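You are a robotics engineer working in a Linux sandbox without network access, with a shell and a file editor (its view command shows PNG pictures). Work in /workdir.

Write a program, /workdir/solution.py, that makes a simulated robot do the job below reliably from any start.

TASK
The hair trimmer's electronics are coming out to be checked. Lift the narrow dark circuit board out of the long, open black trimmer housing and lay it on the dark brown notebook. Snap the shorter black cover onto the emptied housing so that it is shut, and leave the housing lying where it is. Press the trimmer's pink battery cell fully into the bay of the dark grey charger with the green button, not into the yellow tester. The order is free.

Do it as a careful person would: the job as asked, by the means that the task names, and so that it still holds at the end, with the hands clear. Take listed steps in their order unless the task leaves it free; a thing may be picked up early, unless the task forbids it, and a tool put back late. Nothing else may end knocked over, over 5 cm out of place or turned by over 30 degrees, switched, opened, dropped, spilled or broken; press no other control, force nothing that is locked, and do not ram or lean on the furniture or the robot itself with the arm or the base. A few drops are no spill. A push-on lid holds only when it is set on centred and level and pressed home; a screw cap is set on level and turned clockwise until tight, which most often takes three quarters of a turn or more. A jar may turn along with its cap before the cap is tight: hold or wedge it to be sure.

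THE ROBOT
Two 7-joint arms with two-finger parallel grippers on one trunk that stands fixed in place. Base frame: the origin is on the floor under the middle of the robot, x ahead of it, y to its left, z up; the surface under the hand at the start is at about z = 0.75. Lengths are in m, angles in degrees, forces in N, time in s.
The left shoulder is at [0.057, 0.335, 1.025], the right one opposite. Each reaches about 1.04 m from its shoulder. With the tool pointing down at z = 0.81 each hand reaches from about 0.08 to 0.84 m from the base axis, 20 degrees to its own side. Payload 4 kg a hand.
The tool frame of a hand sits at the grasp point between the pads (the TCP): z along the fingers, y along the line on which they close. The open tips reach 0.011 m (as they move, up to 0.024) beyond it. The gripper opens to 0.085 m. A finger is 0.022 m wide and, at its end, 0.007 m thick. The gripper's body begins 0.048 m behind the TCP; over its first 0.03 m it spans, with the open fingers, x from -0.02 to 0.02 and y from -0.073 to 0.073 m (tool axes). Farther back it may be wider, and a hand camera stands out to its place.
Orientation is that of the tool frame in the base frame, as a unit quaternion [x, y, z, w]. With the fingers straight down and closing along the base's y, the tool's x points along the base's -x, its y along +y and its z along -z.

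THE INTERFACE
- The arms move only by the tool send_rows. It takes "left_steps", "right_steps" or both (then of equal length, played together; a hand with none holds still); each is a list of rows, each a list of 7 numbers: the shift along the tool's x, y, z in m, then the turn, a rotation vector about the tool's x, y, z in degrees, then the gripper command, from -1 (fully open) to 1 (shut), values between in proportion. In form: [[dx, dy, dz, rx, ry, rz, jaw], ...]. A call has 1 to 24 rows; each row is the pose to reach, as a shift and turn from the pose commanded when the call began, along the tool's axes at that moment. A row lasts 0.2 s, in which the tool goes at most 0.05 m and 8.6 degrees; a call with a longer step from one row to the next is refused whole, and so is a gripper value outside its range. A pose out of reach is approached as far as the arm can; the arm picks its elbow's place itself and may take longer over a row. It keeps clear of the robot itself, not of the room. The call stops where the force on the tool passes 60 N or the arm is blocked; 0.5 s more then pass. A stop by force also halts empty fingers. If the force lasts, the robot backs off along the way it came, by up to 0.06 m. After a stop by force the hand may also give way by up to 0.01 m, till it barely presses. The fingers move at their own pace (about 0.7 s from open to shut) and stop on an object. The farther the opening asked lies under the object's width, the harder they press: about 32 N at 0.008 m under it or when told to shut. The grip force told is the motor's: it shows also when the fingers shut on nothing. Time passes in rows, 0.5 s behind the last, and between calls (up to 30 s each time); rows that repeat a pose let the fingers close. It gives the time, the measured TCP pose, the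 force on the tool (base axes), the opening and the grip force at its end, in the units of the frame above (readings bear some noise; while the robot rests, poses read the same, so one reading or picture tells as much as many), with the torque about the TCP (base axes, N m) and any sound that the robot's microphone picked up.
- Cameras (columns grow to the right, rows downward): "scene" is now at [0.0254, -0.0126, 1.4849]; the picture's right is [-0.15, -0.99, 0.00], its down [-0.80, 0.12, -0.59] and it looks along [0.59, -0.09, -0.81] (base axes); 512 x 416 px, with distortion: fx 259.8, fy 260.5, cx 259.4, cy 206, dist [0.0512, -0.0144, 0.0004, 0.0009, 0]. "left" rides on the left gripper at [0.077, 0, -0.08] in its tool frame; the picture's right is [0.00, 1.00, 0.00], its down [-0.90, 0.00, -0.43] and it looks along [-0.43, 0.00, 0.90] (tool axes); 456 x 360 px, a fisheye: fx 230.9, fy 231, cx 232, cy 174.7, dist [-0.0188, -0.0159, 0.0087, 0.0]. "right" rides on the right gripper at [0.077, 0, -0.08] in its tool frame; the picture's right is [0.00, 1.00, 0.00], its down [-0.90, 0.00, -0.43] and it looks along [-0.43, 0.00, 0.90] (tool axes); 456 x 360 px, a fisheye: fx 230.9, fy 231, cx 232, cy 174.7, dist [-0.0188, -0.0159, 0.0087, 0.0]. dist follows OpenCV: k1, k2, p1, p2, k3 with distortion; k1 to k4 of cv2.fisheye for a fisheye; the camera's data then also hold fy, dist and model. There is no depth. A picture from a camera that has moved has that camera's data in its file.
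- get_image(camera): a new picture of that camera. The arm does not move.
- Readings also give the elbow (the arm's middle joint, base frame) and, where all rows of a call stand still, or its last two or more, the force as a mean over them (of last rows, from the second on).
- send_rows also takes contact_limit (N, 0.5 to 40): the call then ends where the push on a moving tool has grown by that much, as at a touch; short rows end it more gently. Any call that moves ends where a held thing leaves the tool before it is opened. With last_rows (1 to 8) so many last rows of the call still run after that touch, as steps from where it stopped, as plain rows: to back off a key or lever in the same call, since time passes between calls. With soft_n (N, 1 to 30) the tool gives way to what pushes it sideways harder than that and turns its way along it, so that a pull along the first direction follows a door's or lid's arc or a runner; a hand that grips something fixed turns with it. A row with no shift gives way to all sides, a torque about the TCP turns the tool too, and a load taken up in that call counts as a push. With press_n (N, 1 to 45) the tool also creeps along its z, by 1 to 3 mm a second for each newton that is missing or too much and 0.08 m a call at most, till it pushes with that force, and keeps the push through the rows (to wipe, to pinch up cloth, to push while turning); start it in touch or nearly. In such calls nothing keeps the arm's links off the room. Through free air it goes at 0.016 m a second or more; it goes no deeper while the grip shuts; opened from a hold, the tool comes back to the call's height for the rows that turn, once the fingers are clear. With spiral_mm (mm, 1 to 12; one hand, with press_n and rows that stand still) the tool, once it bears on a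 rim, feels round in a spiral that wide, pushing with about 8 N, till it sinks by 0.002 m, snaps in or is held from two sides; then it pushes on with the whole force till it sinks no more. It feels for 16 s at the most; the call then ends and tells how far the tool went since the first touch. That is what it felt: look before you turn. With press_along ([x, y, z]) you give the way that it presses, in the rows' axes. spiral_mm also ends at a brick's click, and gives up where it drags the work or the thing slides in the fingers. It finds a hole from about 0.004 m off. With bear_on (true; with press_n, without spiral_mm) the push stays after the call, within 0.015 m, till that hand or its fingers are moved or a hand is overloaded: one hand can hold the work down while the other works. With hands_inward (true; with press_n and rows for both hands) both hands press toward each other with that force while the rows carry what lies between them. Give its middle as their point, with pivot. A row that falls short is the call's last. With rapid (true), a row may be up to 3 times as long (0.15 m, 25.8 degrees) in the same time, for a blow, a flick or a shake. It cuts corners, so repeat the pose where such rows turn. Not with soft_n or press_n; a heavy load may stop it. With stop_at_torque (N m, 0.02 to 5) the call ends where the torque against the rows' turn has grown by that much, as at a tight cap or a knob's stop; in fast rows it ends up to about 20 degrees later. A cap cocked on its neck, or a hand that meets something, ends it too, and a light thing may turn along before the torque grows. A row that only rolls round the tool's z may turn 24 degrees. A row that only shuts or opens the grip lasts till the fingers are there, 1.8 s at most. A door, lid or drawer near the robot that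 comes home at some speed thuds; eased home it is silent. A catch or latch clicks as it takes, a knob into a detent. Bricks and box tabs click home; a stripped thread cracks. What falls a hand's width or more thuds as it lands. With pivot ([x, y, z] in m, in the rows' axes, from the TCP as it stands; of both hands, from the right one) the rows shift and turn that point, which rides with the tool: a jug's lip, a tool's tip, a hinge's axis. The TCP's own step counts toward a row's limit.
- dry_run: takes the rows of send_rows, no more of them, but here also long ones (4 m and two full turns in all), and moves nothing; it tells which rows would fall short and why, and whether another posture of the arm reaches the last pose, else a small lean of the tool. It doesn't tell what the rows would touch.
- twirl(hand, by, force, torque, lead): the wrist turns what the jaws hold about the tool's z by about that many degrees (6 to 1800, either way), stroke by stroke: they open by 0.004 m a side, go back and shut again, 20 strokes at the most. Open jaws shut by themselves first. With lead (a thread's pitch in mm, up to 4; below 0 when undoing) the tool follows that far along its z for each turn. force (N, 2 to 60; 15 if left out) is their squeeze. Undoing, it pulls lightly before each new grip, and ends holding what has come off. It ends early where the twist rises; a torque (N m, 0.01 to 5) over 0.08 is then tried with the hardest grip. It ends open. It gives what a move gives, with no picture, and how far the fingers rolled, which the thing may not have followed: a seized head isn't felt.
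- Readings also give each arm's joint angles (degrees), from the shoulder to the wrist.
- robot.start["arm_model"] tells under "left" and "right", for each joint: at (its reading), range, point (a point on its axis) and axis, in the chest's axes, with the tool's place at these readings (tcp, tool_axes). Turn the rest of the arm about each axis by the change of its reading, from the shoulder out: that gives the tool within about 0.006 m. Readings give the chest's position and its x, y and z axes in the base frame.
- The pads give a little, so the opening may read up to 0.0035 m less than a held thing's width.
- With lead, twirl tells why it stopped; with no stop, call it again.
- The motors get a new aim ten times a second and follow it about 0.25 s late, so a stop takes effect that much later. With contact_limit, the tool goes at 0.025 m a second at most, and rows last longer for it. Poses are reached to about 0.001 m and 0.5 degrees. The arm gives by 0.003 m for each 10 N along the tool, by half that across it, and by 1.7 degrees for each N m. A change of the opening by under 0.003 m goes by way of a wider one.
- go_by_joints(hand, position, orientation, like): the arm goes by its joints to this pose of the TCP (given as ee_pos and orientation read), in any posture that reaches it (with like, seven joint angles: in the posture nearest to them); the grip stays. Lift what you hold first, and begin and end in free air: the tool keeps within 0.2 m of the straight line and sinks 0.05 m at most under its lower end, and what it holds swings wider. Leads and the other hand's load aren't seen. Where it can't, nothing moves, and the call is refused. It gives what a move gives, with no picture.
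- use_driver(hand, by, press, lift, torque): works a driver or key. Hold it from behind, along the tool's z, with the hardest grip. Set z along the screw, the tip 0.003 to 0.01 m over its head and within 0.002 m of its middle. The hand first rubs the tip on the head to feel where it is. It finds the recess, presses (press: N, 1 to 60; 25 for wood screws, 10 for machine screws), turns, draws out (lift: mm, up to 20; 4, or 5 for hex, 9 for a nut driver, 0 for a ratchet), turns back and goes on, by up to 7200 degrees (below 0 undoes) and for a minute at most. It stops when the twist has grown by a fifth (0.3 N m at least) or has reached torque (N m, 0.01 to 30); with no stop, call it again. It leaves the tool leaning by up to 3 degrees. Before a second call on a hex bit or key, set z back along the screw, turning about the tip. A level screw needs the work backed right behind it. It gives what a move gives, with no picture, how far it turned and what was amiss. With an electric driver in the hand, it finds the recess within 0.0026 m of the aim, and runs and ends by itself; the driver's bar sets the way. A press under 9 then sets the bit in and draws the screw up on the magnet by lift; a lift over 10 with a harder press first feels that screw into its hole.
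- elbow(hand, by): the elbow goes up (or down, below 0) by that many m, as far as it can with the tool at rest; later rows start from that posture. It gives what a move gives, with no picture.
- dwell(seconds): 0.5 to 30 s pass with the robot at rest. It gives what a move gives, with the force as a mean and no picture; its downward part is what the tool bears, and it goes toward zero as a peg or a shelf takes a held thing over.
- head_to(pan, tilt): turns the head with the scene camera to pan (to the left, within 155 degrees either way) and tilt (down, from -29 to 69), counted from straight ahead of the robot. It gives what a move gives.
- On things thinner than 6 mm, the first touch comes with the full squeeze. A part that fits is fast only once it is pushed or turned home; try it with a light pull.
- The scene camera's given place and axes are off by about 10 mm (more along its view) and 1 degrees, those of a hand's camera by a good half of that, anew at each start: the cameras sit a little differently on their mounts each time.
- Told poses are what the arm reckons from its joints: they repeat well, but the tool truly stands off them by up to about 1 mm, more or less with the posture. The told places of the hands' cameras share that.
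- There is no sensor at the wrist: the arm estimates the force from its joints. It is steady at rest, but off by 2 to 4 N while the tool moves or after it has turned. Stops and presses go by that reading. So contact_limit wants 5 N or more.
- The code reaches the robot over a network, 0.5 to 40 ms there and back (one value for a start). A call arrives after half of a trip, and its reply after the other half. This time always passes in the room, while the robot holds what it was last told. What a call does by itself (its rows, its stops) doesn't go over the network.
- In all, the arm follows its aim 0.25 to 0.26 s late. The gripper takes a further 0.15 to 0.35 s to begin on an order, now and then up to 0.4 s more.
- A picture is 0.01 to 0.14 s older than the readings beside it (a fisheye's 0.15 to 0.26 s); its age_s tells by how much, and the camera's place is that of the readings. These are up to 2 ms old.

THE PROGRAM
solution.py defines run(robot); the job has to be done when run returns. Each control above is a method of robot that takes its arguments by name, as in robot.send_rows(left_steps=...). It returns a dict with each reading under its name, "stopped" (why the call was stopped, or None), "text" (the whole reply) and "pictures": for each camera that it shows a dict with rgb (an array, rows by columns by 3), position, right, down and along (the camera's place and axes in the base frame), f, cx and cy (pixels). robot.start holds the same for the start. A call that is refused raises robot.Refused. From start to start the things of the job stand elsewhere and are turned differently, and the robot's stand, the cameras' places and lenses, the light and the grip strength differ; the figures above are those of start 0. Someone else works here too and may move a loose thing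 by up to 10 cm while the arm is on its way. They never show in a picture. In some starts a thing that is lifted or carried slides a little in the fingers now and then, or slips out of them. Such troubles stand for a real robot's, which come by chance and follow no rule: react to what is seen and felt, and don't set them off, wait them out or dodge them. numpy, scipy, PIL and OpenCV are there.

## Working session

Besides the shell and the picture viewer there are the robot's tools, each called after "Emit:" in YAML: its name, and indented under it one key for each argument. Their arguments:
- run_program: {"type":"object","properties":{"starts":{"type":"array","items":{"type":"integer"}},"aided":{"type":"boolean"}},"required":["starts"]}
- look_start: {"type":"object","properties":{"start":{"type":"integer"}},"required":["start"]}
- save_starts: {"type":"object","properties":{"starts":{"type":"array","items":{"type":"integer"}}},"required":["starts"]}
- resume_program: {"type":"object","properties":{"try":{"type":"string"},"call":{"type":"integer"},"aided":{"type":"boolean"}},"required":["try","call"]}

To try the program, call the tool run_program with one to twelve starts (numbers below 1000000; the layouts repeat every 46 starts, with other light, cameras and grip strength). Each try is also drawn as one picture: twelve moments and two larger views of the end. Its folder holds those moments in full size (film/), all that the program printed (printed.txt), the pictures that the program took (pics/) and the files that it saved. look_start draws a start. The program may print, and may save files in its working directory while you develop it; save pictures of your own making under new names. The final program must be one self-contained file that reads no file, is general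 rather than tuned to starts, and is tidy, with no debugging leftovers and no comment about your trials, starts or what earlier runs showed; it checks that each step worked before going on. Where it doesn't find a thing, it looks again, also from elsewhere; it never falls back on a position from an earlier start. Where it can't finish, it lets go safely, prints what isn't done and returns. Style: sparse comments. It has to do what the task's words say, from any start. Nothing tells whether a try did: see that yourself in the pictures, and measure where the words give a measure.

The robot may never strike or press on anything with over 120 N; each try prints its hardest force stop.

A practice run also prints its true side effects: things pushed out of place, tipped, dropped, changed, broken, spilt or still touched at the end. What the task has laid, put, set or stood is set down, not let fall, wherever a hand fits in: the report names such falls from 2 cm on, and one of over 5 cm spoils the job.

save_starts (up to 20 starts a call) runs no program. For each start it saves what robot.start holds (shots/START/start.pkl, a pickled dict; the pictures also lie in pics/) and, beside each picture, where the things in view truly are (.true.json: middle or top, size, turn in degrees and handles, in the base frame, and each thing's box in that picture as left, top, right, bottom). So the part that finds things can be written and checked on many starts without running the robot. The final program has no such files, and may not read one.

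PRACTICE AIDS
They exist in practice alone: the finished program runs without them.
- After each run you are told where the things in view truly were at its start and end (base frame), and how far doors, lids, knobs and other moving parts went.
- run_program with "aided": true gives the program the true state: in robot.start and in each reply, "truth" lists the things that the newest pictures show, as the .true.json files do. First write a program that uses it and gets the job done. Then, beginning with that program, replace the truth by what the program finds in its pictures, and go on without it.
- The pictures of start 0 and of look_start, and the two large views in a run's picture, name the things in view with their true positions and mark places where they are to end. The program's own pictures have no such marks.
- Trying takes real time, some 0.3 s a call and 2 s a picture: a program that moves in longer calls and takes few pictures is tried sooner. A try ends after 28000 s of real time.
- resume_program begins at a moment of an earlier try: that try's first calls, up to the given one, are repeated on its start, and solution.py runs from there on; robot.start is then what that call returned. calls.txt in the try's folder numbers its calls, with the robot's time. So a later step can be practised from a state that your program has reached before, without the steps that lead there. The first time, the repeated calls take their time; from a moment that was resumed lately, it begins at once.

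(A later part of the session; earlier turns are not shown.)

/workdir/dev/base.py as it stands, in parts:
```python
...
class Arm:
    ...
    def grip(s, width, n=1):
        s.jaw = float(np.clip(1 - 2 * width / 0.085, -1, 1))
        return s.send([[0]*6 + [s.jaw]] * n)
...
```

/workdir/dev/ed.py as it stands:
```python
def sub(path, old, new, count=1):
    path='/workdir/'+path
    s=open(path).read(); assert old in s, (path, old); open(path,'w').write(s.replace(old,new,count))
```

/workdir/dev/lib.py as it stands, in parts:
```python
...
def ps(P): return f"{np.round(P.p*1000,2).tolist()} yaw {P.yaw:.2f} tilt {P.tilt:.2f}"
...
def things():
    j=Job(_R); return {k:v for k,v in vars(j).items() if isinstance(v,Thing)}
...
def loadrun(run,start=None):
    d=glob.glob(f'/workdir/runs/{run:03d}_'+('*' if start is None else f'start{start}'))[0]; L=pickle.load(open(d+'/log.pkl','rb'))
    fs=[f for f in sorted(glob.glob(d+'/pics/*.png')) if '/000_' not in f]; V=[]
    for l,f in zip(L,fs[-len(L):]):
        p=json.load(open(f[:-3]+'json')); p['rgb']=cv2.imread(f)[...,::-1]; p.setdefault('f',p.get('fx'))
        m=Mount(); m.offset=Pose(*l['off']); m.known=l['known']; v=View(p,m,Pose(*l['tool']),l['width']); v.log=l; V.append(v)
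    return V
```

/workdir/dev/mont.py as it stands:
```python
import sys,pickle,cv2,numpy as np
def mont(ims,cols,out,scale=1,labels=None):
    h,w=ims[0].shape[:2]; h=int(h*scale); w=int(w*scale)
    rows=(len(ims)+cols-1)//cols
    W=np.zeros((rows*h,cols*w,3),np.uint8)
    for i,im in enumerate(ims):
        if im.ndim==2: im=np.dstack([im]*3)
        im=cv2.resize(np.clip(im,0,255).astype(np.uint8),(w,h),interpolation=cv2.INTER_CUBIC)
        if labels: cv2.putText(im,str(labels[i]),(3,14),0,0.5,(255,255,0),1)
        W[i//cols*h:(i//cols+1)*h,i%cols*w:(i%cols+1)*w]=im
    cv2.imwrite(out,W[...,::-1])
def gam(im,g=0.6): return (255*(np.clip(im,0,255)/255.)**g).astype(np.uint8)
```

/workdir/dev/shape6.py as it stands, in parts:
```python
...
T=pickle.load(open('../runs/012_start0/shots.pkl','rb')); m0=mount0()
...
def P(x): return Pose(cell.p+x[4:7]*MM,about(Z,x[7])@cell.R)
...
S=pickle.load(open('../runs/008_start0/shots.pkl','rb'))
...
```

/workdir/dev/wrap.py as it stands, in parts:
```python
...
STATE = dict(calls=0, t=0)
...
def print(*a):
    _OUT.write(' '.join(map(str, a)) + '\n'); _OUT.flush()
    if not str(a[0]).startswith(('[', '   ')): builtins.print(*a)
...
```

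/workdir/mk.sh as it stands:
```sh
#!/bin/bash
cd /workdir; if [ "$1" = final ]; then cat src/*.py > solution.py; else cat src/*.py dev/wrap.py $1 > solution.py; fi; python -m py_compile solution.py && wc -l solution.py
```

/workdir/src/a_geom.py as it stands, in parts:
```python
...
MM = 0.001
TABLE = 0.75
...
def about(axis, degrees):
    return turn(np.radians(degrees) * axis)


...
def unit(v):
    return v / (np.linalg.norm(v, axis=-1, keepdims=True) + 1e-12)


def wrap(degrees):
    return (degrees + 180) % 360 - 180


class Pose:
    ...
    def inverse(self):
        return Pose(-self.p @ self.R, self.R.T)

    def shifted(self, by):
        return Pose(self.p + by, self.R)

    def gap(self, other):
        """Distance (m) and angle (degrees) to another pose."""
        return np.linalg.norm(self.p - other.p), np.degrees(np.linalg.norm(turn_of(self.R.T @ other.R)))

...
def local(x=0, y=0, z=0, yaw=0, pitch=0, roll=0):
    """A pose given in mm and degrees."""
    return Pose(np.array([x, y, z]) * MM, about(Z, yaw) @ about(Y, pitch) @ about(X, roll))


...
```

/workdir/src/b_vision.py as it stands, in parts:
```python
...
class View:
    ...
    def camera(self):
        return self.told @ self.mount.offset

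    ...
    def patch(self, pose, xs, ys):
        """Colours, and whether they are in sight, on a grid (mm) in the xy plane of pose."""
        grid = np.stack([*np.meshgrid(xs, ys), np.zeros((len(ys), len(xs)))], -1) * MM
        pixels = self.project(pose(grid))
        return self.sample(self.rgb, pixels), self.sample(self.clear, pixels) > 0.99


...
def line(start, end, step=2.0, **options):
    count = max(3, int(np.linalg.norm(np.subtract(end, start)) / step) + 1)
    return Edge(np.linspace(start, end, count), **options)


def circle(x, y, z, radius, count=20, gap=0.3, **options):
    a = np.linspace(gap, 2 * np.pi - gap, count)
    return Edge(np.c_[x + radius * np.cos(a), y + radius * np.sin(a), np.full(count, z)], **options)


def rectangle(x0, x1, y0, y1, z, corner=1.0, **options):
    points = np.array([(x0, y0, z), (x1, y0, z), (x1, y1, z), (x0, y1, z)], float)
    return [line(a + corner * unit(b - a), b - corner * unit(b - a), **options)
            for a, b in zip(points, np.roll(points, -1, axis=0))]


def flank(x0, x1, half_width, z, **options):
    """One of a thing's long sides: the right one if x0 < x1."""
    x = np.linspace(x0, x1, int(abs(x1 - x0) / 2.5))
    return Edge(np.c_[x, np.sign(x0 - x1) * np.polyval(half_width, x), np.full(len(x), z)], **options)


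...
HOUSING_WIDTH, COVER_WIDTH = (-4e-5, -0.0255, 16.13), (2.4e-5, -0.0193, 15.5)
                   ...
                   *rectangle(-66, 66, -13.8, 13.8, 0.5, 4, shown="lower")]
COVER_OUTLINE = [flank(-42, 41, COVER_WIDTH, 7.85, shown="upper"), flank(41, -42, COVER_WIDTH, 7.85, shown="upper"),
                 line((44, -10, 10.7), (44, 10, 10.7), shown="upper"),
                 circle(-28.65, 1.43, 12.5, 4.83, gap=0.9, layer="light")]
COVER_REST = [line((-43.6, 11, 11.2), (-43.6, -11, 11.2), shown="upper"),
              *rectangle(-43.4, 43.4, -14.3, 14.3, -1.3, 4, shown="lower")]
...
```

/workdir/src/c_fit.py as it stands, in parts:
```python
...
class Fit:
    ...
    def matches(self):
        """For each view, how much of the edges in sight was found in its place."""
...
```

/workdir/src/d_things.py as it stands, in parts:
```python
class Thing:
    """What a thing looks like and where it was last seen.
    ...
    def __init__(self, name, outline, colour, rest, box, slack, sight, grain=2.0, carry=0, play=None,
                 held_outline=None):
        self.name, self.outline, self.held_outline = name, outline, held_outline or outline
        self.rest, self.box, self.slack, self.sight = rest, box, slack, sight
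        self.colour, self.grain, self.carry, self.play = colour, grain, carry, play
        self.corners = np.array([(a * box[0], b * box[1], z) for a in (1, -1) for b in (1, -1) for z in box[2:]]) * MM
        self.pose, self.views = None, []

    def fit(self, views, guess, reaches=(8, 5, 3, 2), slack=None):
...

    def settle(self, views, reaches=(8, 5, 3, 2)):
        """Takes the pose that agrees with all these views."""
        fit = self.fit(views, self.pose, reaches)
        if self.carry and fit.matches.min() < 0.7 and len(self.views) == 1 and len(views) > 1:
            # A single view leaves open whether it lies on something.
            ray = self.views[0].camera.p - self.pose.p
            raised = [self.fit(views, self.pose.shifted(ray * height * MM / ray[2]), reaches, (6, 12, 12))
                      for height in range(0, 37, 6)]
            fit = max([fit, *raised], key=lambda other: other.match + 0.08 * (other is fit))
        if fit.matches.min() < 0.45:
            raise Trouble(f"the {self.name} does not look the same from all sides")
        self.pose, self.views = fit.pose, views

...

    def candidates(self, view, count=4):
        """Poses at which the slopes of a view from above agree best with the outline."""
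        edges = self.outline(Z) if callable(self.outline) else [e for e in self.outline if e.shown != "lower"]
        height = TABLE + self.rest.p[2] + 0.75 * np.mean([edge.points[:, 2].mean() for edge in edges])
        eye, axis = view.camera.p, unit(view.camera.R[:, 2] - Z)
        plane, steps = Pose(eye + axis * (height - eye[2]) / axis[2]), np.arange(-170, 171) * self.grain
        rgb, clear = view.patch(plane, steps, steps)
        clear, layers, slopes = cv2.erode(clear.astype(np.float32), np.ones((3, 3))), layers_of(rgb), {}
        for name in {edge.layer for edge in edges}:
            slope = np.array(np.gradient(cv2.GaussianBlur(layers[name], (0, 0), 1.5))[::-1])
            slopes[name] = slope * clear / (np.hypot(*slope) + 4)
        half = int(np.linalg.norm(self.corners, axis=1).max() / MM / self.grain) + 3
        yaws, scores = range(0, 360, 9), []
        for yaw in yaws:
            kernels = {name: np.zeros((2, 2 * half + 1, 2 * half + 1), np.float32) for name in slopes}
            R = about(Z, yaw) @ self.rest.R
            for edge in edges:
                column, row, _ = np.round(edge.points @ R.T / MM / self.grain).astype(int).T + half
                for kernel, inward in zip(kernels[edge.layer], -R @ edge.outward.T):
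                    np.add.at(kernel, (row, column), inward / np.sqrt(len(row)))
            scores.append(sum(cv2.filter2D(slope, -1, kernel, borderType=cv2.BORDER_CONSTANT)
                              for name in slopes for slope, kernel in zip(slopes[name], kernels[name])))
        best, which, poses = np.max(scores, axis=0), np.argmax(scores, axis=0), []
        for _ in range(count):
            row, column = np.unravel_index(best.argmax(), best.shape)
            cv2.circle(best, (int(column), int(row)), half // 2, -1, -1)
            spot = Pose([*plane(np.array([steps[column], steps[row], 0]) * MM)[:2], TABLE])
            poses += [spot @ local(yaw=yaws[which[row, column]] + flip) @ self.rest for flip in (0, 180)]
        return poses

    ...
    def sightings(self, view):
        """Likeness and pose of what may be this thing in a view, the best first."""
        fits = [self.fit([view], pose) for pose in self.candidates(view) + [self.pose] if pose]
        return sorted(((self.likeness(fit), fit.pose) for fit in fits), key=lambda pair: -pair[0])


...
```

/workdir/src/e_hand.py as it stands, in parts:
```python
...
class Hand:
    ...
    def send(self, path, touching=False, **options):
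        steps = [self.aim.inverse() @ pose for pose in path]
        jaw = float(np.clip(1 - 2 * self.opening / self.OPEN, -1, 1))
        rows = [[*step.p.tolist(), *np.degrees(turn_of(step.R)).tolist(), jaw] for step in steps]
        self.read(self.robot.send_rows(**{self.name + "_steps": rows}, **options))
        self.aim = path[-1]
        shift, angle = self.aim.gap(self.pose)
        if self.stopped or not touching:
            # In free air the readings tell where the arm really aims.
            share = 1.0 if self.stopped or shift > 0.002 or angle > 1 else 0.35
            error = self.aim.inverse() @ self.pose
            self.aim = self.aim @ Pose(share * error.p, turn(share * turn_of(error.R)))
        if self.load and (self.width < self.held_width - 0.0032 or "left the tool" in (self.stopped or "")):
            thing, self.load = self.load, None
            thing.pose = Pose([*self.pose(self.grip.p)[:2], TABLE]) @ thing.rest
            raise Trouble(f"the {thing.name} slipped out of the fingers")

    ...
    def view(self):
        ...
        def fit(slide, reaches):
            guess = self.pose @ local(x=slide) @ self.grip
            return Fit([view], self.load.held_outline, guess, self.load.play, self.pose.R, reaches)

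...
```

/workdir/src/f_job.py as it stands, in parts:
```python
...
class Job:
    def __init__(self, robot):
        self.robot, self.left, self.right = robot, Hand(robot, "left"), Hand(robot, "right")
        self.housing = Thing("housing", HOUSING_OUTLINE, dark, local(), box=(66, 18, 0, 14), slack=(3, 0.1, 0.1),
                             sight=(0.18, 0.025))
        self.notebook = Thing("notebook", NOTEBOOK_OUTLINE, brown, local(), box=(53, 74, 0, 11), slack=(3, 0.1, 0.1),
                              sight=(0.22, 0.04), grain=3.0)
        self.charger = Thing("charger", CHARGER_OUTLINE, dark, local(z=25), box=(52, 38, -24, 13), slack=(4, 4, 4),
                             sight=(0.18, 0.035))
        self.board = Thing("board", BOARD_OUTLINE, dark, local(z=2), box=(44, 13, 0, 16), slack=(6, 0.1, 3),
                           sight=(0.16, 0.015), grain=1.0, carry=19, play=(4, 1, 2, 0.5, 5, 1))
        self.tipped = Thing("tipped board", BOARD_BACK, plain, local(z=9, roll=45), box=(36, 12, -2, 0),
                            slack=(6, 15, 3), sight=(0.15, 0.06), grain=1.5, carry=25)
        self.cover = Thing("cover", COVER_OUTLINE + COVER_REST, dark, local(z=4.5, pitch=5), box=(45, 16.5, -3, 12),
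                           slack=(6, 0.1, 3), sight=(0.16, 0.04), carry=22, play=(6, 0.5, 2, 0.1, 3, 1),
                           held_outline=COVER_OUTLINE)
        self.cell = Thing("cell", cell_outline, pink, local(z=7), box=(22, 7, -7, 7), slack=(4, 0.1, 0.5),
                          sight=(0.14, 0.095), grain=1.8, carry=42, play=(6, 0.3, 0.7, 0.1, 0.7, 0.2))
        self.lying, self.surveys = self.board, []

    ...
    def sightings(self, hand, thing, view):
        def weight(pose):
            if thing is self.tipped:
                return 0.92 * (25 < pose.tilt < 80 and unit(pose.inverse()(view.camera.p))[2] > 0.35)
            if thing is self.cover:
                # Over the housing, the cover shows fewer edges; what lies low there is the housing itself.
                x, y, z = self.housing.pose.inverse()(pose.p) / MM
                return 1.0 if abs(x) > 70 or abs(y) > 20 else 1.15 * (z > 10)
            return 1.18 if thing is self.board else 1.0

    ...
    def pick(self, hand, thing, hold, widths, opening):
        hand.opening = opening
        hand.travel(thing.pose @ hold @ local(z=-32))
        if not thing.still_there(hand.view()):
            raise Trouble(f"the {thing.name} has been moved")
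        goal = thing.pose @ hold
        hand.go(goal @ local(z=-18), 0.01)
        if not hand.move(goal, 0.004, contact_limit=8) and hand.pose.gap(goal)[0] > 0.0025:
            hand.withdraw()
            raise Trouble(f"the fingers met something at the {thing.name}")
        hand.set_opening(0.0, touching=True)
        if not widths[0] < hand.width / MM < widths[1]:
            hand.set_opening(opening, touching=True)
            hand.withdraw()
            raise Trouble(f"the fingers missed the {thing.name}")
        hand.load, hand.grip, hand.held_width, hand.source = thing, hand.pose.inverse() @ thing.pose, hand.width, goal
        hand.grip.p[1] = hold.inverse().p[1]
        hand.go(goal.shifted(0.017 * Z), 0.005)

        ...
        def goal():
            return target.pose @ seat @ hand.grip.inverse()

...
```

```bash
cd /workdir/dev && cat > e1.py <<'E'
from ed import sub
sub('src/b_vision.py','''COVER_OUTLINE = [flank(-42, 41, COVER_WIDTH, 7.85, shown="upper"), flank(41, -42, COVER_WIDTH, 7.85, shown="upper"),
                 line((44, -10, 10.7), (44, 10, 10.7), shown="upper"),
                 circle(-28.65, 1.43, 12.5, 4.83, gap=0.9, layer="light")]
''','''COVER_MARKS = [circle(-28.65, 1.43, 12.5, 4.83, gap=0.9, layer="light"),
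               *rectangle(-23, 4, -2.3, 3.3, 12, layer="light")[:3]]
COVER_OUTLINE = [flank(-42, 41, COVER_WIDTH, 7.85, shown="upper"), flank(41, -42, COVER_WIDTH, 7.85, shown="upper"),
                 line((44, -10, 10.7), (44, 10, 10.7), shown="upper"), COVER_MARKS[0]]
''')
f='src/d_things.py'
sub(f,'''        self.pose, self.views = None, []
''','''        self.pose, self.views, self.fallen = None, [], False
''')
sub(f,'''    def settle(self''','''    def raised_fits(self, views, guess, eye, heights, reaches=(8, 5, 3, 2)):
        """One view leaves open whether a thing lies on another: tries poses higher up on the line of sight."""
        ray = eye - guess.p
        return [self.fit(views, guess.shifted(ray * height * MM / ray[2]), reaches, (6, 12, 12)) for height in heights]

    def settle(self''')
sub(f,'''            # A single view leaves open whether it lies on something.
            ray = self.views[0].camera.p - self.pose.p
            raised = [self.fit(views, self.pose.shifted(ray * height * MM / ray[2]), reaches, (6, 12, 12))
                      for height in range(0, 37, 6)]
''','''            raised = self.raised_fits(views, self.pose, self.views[0].camera.p, range(-12, 37, 6), reaches)
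''')
sub(f,'''    def candidates(self, view, count=4):
        """Poses at which the slopes of a view from above agree best with the outline."""
        edges = self.outline(Z) if callable(self.outline) else [e for e in self.outline if e.shown != "lower"]
''','''    def candidates(self, view, edges=None, count=4):
        """Poses at which the slopes of a view from above agree best with the outline."""
        edges = edges or self.outline
        edges = edges(Z) if callable(edges) else [edge for edge in edges if edge.shown != "lower"]
''')
sub(f,'''        fits = [self.fit([view], pose) for pose in self.candidates(view) + [self.pose] if pose]
        return sorted(((self.likeness(fit), fit.pose) for fit in fits), key=lambda pair: -pair[0])
''','''        found = []
        for guess in filter(None, self.candidates(view) + [self.pose]):
            flat = self.fit([view], guess)
            raised = self.raised_fits([view], guess, view.camera.p, (4, 14, 24)) if self.fallen else []
            found += [(self.likeness(fit) * (1 if fit is flat else 0.95), fit.pose) for fit in [flat, *raised]]
        return sorted(found, key=lambda pair: -pair[0])


class Cover(Thing):
    """Black on the black housing, the cover is told by its button and its lettering."""

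    def candidates(self, view):
        return super().candidates(view, count=2) + super().candidates(view, COVER_MARKS, 3)

    def likeness(self, fit):
        xs, ys = np.arange(-38, 24), np.arange(-7, 9)
        x, y = np.meshgrid(xs, ys)
        marks = np.float32((np.hypot(x + 28.65, y - 1.43) < 4.83) | ((abs(x + 10) < 14) & (abs(y - 0.5) < 2.5)))
        seen = np.log(fit.views[0].patch(fit.pose @ local(z=12), xs, ys)[0].mean(axis=2) + 10)
        a, b = ((cv2.GaussianBlur(i, (0, 0), 1) - cv2.GaussianBlur(i, (0, 0), 6)).ravel() for i in (marks, seen))
        return super().likeness(fit) * max(0, unit(a - a.mean()) @ unit(b - b.mean())) / 0.75
''')
sub('src/e_hand.py','''            thing.pose = Pose([*self.pose(self.grip.p)[:2], TABLE]) @ thing.rest
''','''            held, thing.fallen = self.pose @ self.grip, True
            thing.pose = Pose([*held.p[:2], TABLE], about(Z, held.yaw)) @ thing.rest
''')
f='src/f_job.py'
sub(f,'self.cover = Thing(','self.cover = Cover(')
sub(f,'''            if thing is self.cover:
                # Over the housing, the cover shows fewer edges; what lies low there is the housing itself.
                x, y, z = self.housing.pose.inverse()(pose.p) / MM
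                return 1.0 if abs(x) > 70 or abs(y) > 20 else 1.15 * (z > 10)
''','')
E
python e1.py; cat > r4.py <<'E'
from lib import *
import time
for run,start,name,idx in ((36,255,'cover',(39,43,44,45,46,47,50)),(36,262,'cell',(13,20,21,26,28))):
    V=loadrun(run,start); T=things()[name]; T.fallen=True
    for i in idx:
        t=time.time(); S=T.sightings(V[i]); o=[s for s in S if s[1].gap(S[0][1])[0]>0.02][:1]
        print(name,i,round(time.time()-t,1),[(round(float(a),2),ps(p)) for a,p in S[:1]+o])
E
python r4.py
```

```text
cover 39 2.8 [(1.24, '[369.49, 101.23, 755.31] yaw 89.85 tilt 4.87'), (0.39, '[419.87, -21.82, 756.49] yaw -83.86 tilt 5.25')]
cover 43 2.6 [(0.55, '[653.11, 296.91, 750.93] yaw 7.24 tilt 3.70'), (0.52, '[617.68, 261.82, 778.29] yaw -175.49 tilt 15.05')]
cover 44 2.5 [(0.66, '[641.48, 294.73, 753.69] yaw 173.81 tilt 3.89'), (0.51, '[631.45, 281.86, 767.96] yaw 176.77 tilt 7.75')]
cover 45 2.5 [(0.86, '[416.22, -44.38, 779.38] yaw -89.08 tilt 2.89'), (0.74, '[423.02, -57.1, 759.31] yaw -90.78 tilt 2.33')]
cover 46 2.9 [(0.34, '[642.23, 332.76, 778.75] yaw -179.56 tilt 9.41'), (0.32, '[654.32, 338.21, 758.01] yaw -179.73 tilt 12.12')]
cover 47 3.7 [(1.16, '[417.38, -26.46, 777.44] yaw 87.03 tilt 8.84'), (0.72, '[423.88, -26.49, 757.93] yaw 88.17 tilt 5.22')]
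cover 50 3.4 [(0.6, '[652.86, 296.39, 751.95] yaw 4.64 tilt 2.49'), (0.44, '[634.18, 280.11, 767.36] yaw 179.70 tilt 11.79')]
cell 13 1.2 [(1.0, '[452.9, -1.28, 759.26] yaw 81.25 tilt 0.01'), (0.46, '[450.62, 9.66, 776.98] yaw 80.71 tilt 21.16')]
cell 20 1.3 [(0.95, '[590.17, 333.18, 781.32] yaw 8.59 tilt 5.91'), (0.38, '[598.19, 333.52, 759.27] yaw 4.93 tilt 0.00')]
cell 21 1.3 [(0.95, '[591.47, 333.36, 778.7] yaw 8.05 tilt 9.91'), (0.47, '[580.01, 332.06, 758.72] yaw 7.86 tilt 0.01')]
cell 26 1.3 [(0.95, '[589.75, 333.07, 782.66] yaw 8.34 tilt 4.12'), (0.37, '[595.76, 336.3, 758.58] yaw 4.46 tilt 0.01')]
cell 28 1.3 [(0.95, '[589.95, 332.77, 781.46] yaw 8.58 tilt 4.19'), (0.53, '[597.38, 330.39, 757.49] yaw 8.00 tilt 0.00')]
```

```bash
cd /workdir/dev && cat > r5.py <<'E'
from lib import *
import time
V=loadrun(36,255); T=things()['cover']; P=local(420.6,-24.8,766.4,90)
def rank(C):
    d=[(np.linalg.norm((c.p-P.p)[:2])*1000, abs(wrap(c.yaw-P.yaw))) for c in C]
    k=[(i//2,round(a),round(b)) for i,(a,b) in enumerate(d) if a<25 and b<20]; return k
xs, ys = np.arange(-38, 24,1.5), np.arange(-7, 9,1.5)
x, y = np.meshgrid(xs, ys)
M = np.float32((np.hypot(x + 28.65, y - 1.43) < 4.83) | ((abs(x + 10) < 14) & (abs(y - 0.5) < 2.5)))
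for i in (43,44,45,47,50,51):
    v=V[i]
    print(i,[rank(Thing.candidates(T,v,E,8)) for E in (None,COVER_MARKS,COVER_OUTLINE+COVER_REST+COVER_MARKS[1:],COVER_OUTLINE+COVER_MARKS[1:],COVER_OUTLINE+COVER_MARKS+COVER_MARKS[1:])])
    T.rest=local(z=14); print('   up',[rank(Thing.candidates(T,v,E,8)) for E in (None,COVER_MARKS,COVER_OUTLINE+COVER_REST+COVER_MARKS[1:],COVER_OUTLINE+COVER_MARKS[1:],COVER_OUTLINE+COVER_MARKS+COVER_MARKS[1:])]); T.rest=local(z=4.5,pitch=5)
E
python r5.py
```

```text
43 [[(0, 14, 9), (4, 14, 9)], [(0, 19, 0)], [(0, 4, 9)], [(0, 4, 9)], [(0, 6, 0)]]
   up [[(2, 4, 9)], [(3, 15, 0)], [(1, 2, 9)], [(1, 3, 0)], [(1, 2, 0)]]
44 [[(1, 14, 0), (3, 14, 9)], [(6, 4, 0)], [(0, 4, 0)], [(0, 4, 0)], [(0, 4, 0)]]
   up [[(1, 2, 0)], [(6, 2, 0)], [(0, 3, 0)], [(0, 3, 0)], [(0, 3, 0)]]
45 [[(1, 8, 9)], [(1, 11, 0)], [(1, 12, 9)], [(2, 11, 9)], [(2, 11, 9)]]
   up [[(1, 14, 9)], [(1, 4, 0)], [(1, 18, 9)], [(1, 5, 9)], [(2, 5, 9)]]
47 [[(1, 3, 0)], [(0, 5, 0)], [(0, 5, 0)], [(0, 5, 0)], [(0, 5, 0)]]
   up [[(0, 2, 0)], [(0, 3, 0)], [(0, 3, 0)], [(0, 3, 0)], [(0, 3, 0)]]
50 [[(1, 13, 0), (6, 16, 9)], [(0, 19, 0)], [(0, 2, 9)], [(0, 3, 9)], [(0, 5, 0)]]
   up [[(1, 3, 9)], [(5, 16, 0)], [(1, 1, 9)], [(1, 2, 0)], [(1, 2, 0)]]
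51 [[(1, 13, 0), (7, 15, 9)], [(0, 19, 0)], [(0, 3, 9)], [(0, 4, 9)], [(0, 2, 9)]]
   up [[(1, 2, 9)], [(4, 16, 0)], [(1, 1, 9)], [(1, 1, 9)], [(1, 3, 0)]]
```

```bash
cd /workdir/dev && cat > e2.py <<'E'
from ed import sub
sub('src/d_things.py','''        return super().candidates(view, count=2) + super().candidates(view, COVER_MARKS, 3)
''','''        return super().candidates(view, COVER_OUTLINE + COVER_MARKS) + super().candidates(view, count=2)
''')
E
python e2.py; python r4.py | grep cover
```

```text
cover 39 3.8 [(1.24, '[369.49, 101.23, 755.31] yaw 89.85 tilt 4.88'), (0.47, '[414.08, -12.58, 766.57] yaw 94.98 tilt 7.80')]
cover 43 4.0 [(0.92, '[420.48, -24.84, 766.7] yaw 89.65 tilt 1.40'), (0.61, '[417.81, -53.96, 773.4] yaw -90.14 tilt 2.01')]
cover 44 4.1 [(1.07, '[418.35, -25.25, 777.75] yaw 86.63 tilt 13.50'), (0.83, '[423.08, -26.07, 757.62] yaw 88.82 tilt 4.86')]
cover 45 4.1 [(0.98, '[416.37, -15.98, 778.51] yaw 87.59 tilt 6.72'), (0.87, '[424.1, -29.9, 755.96] yaw 87.71 tilt 4.95')]
cover 46 4.1 [(0.35, '[710.3, 99.66, 757.16] yaw -175.10 tilt 8.56'), (0.34, '[642.41, 332.83, 778.51] yaw -179.65 tilt 9.84')]
cover 47 4.1 [(1.16, '[417.38, -26.46, 777.44] yaw 87.03 tilt 8.84'), (0.72, '[423.88, -26.49, 757.93] yaw 88.17 tilt 5.22')]
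cover 50 4.1 [(0.89, '[417.86, -22.64, 774.72] yaw 91.45 tilt 4.78'), (0.53, '[418.14, -55.04, 773.84] yaw -89.23 tilt 3.63')]
```

```bash
cd /workdir/dev && cat > e3.py <<'E'
from ed import sub
f='src/d_things.py'
sub(f,'''            flat = self.fit([view], guess)
            raised = self.raised_fits([view], guess, view.camera.p, (4, 14, 24)) if self.fallen else []
            found += [(self.likeness(fit) * (1 if fit is flat else 0.95), fit.pose) for fit in [flat, *raised]]
''','''            fit = self.fit([view], guess)
            found.append((self.likeness(fit), fit.pose))
            for fit in self.raised_fits([view], guess, view.camera.p, (4, 14, 24) if self.fallen else ()):
                found.append((0.95 * self.likeness(fit), Pose(fit.pose.p, about(Z, fit.pose.yaw) @ self.rest.R)))
''')
sub(f,'''        if self.carry and fit.matches.min() < 0.7 and len(self.views) == 1 and len(views) > 1:
''','''        if self.carry and fit.matches.min() < (0.9 if self.fallen else 0.7) and len(self.views) == 1 < len(views):
''')
sub('src/f_job.py','''        hand.grip.p[1] = hold.inverse().p[1]
''','''        hand.grip.p[1], thing.fallen = hold.inverse().p[1], False
''')
E
python e3.py; cat > drop.py <<'E'

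# ---- practice only: lets go of each carried thing once, to exercise the recovery
DROP_SEED, DROP_WHAT = 0, ('cell', 'board', 'cover')
class _Dropper:
    def __init__(s, robot):
        s._r = robot; s.done = set(); s.hand = None
        s.rng = np.random.default_rng(int(robot.start['pictures']['scene']['rgb'].sum()) + DROP_SEED)
    def __getattr__(s, k): return getattr(s._r, k)
    def send_rows(s, **kw):
        h = s.hand
        if h is None or not h.load or h.load.name in s.done: return s._r.send_rows(**kw)
        key = h.name + '_steps'; rows = kw[key]
        left = [np.linalg.norm((h.aim(r[:3]) - s.goal.p)[:2]) for r in rows]
        ks = [i for i, d in enumerate(left) if d <= s.at + 1e-4]
        if not ks: return s._r.send_rows(**kw)
        k = ks[0]; s.done.add(h.load.name); rows = [list(r) for r in rows[:k + 2]]
        for r in rows[max(0, k - 2):]: r[6] = max(-1, 1 - 2 * (h.held_width + 0.005) / 0.085)
        rows += [rows[-1]] * 2
        s._r.send_rows(**{key: rows[:24]}); print(f"[{STATE['calls']}] DROP {h.load.name} {s.at*1000:.0f} mm before the goal")
        r = dict(s._r.send_rows(**{key: [[0] * 6 + [1]] * 3})); r['stopped'] = 'the held thing left the tool'; STATE['calls'] += 1
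        return r
_mv = Hand.move
def _mv2(self, goal, *a, **k):
    d = np.linalg.norm((goal.p - self.aim.p)[:2]); R = self.robot
    if self.load and d > 0.06 and self.load.name in DROP_WHAT:
        R.hand, R.goal, R.at = self, goal, R.rng.uniform(0, min(d, 0.1) if R.rng.random() < 0.7 else d)
    try: return _mv(self, goal, *a, **k)
    finally: R.hand = None
Hand.move = _mv2
_run2 = run
def run(robot): _run2(_Dropper(robot))
E
cd .. && ./mk.sh dev/drop.py
```

```text
1123 solution.py
```

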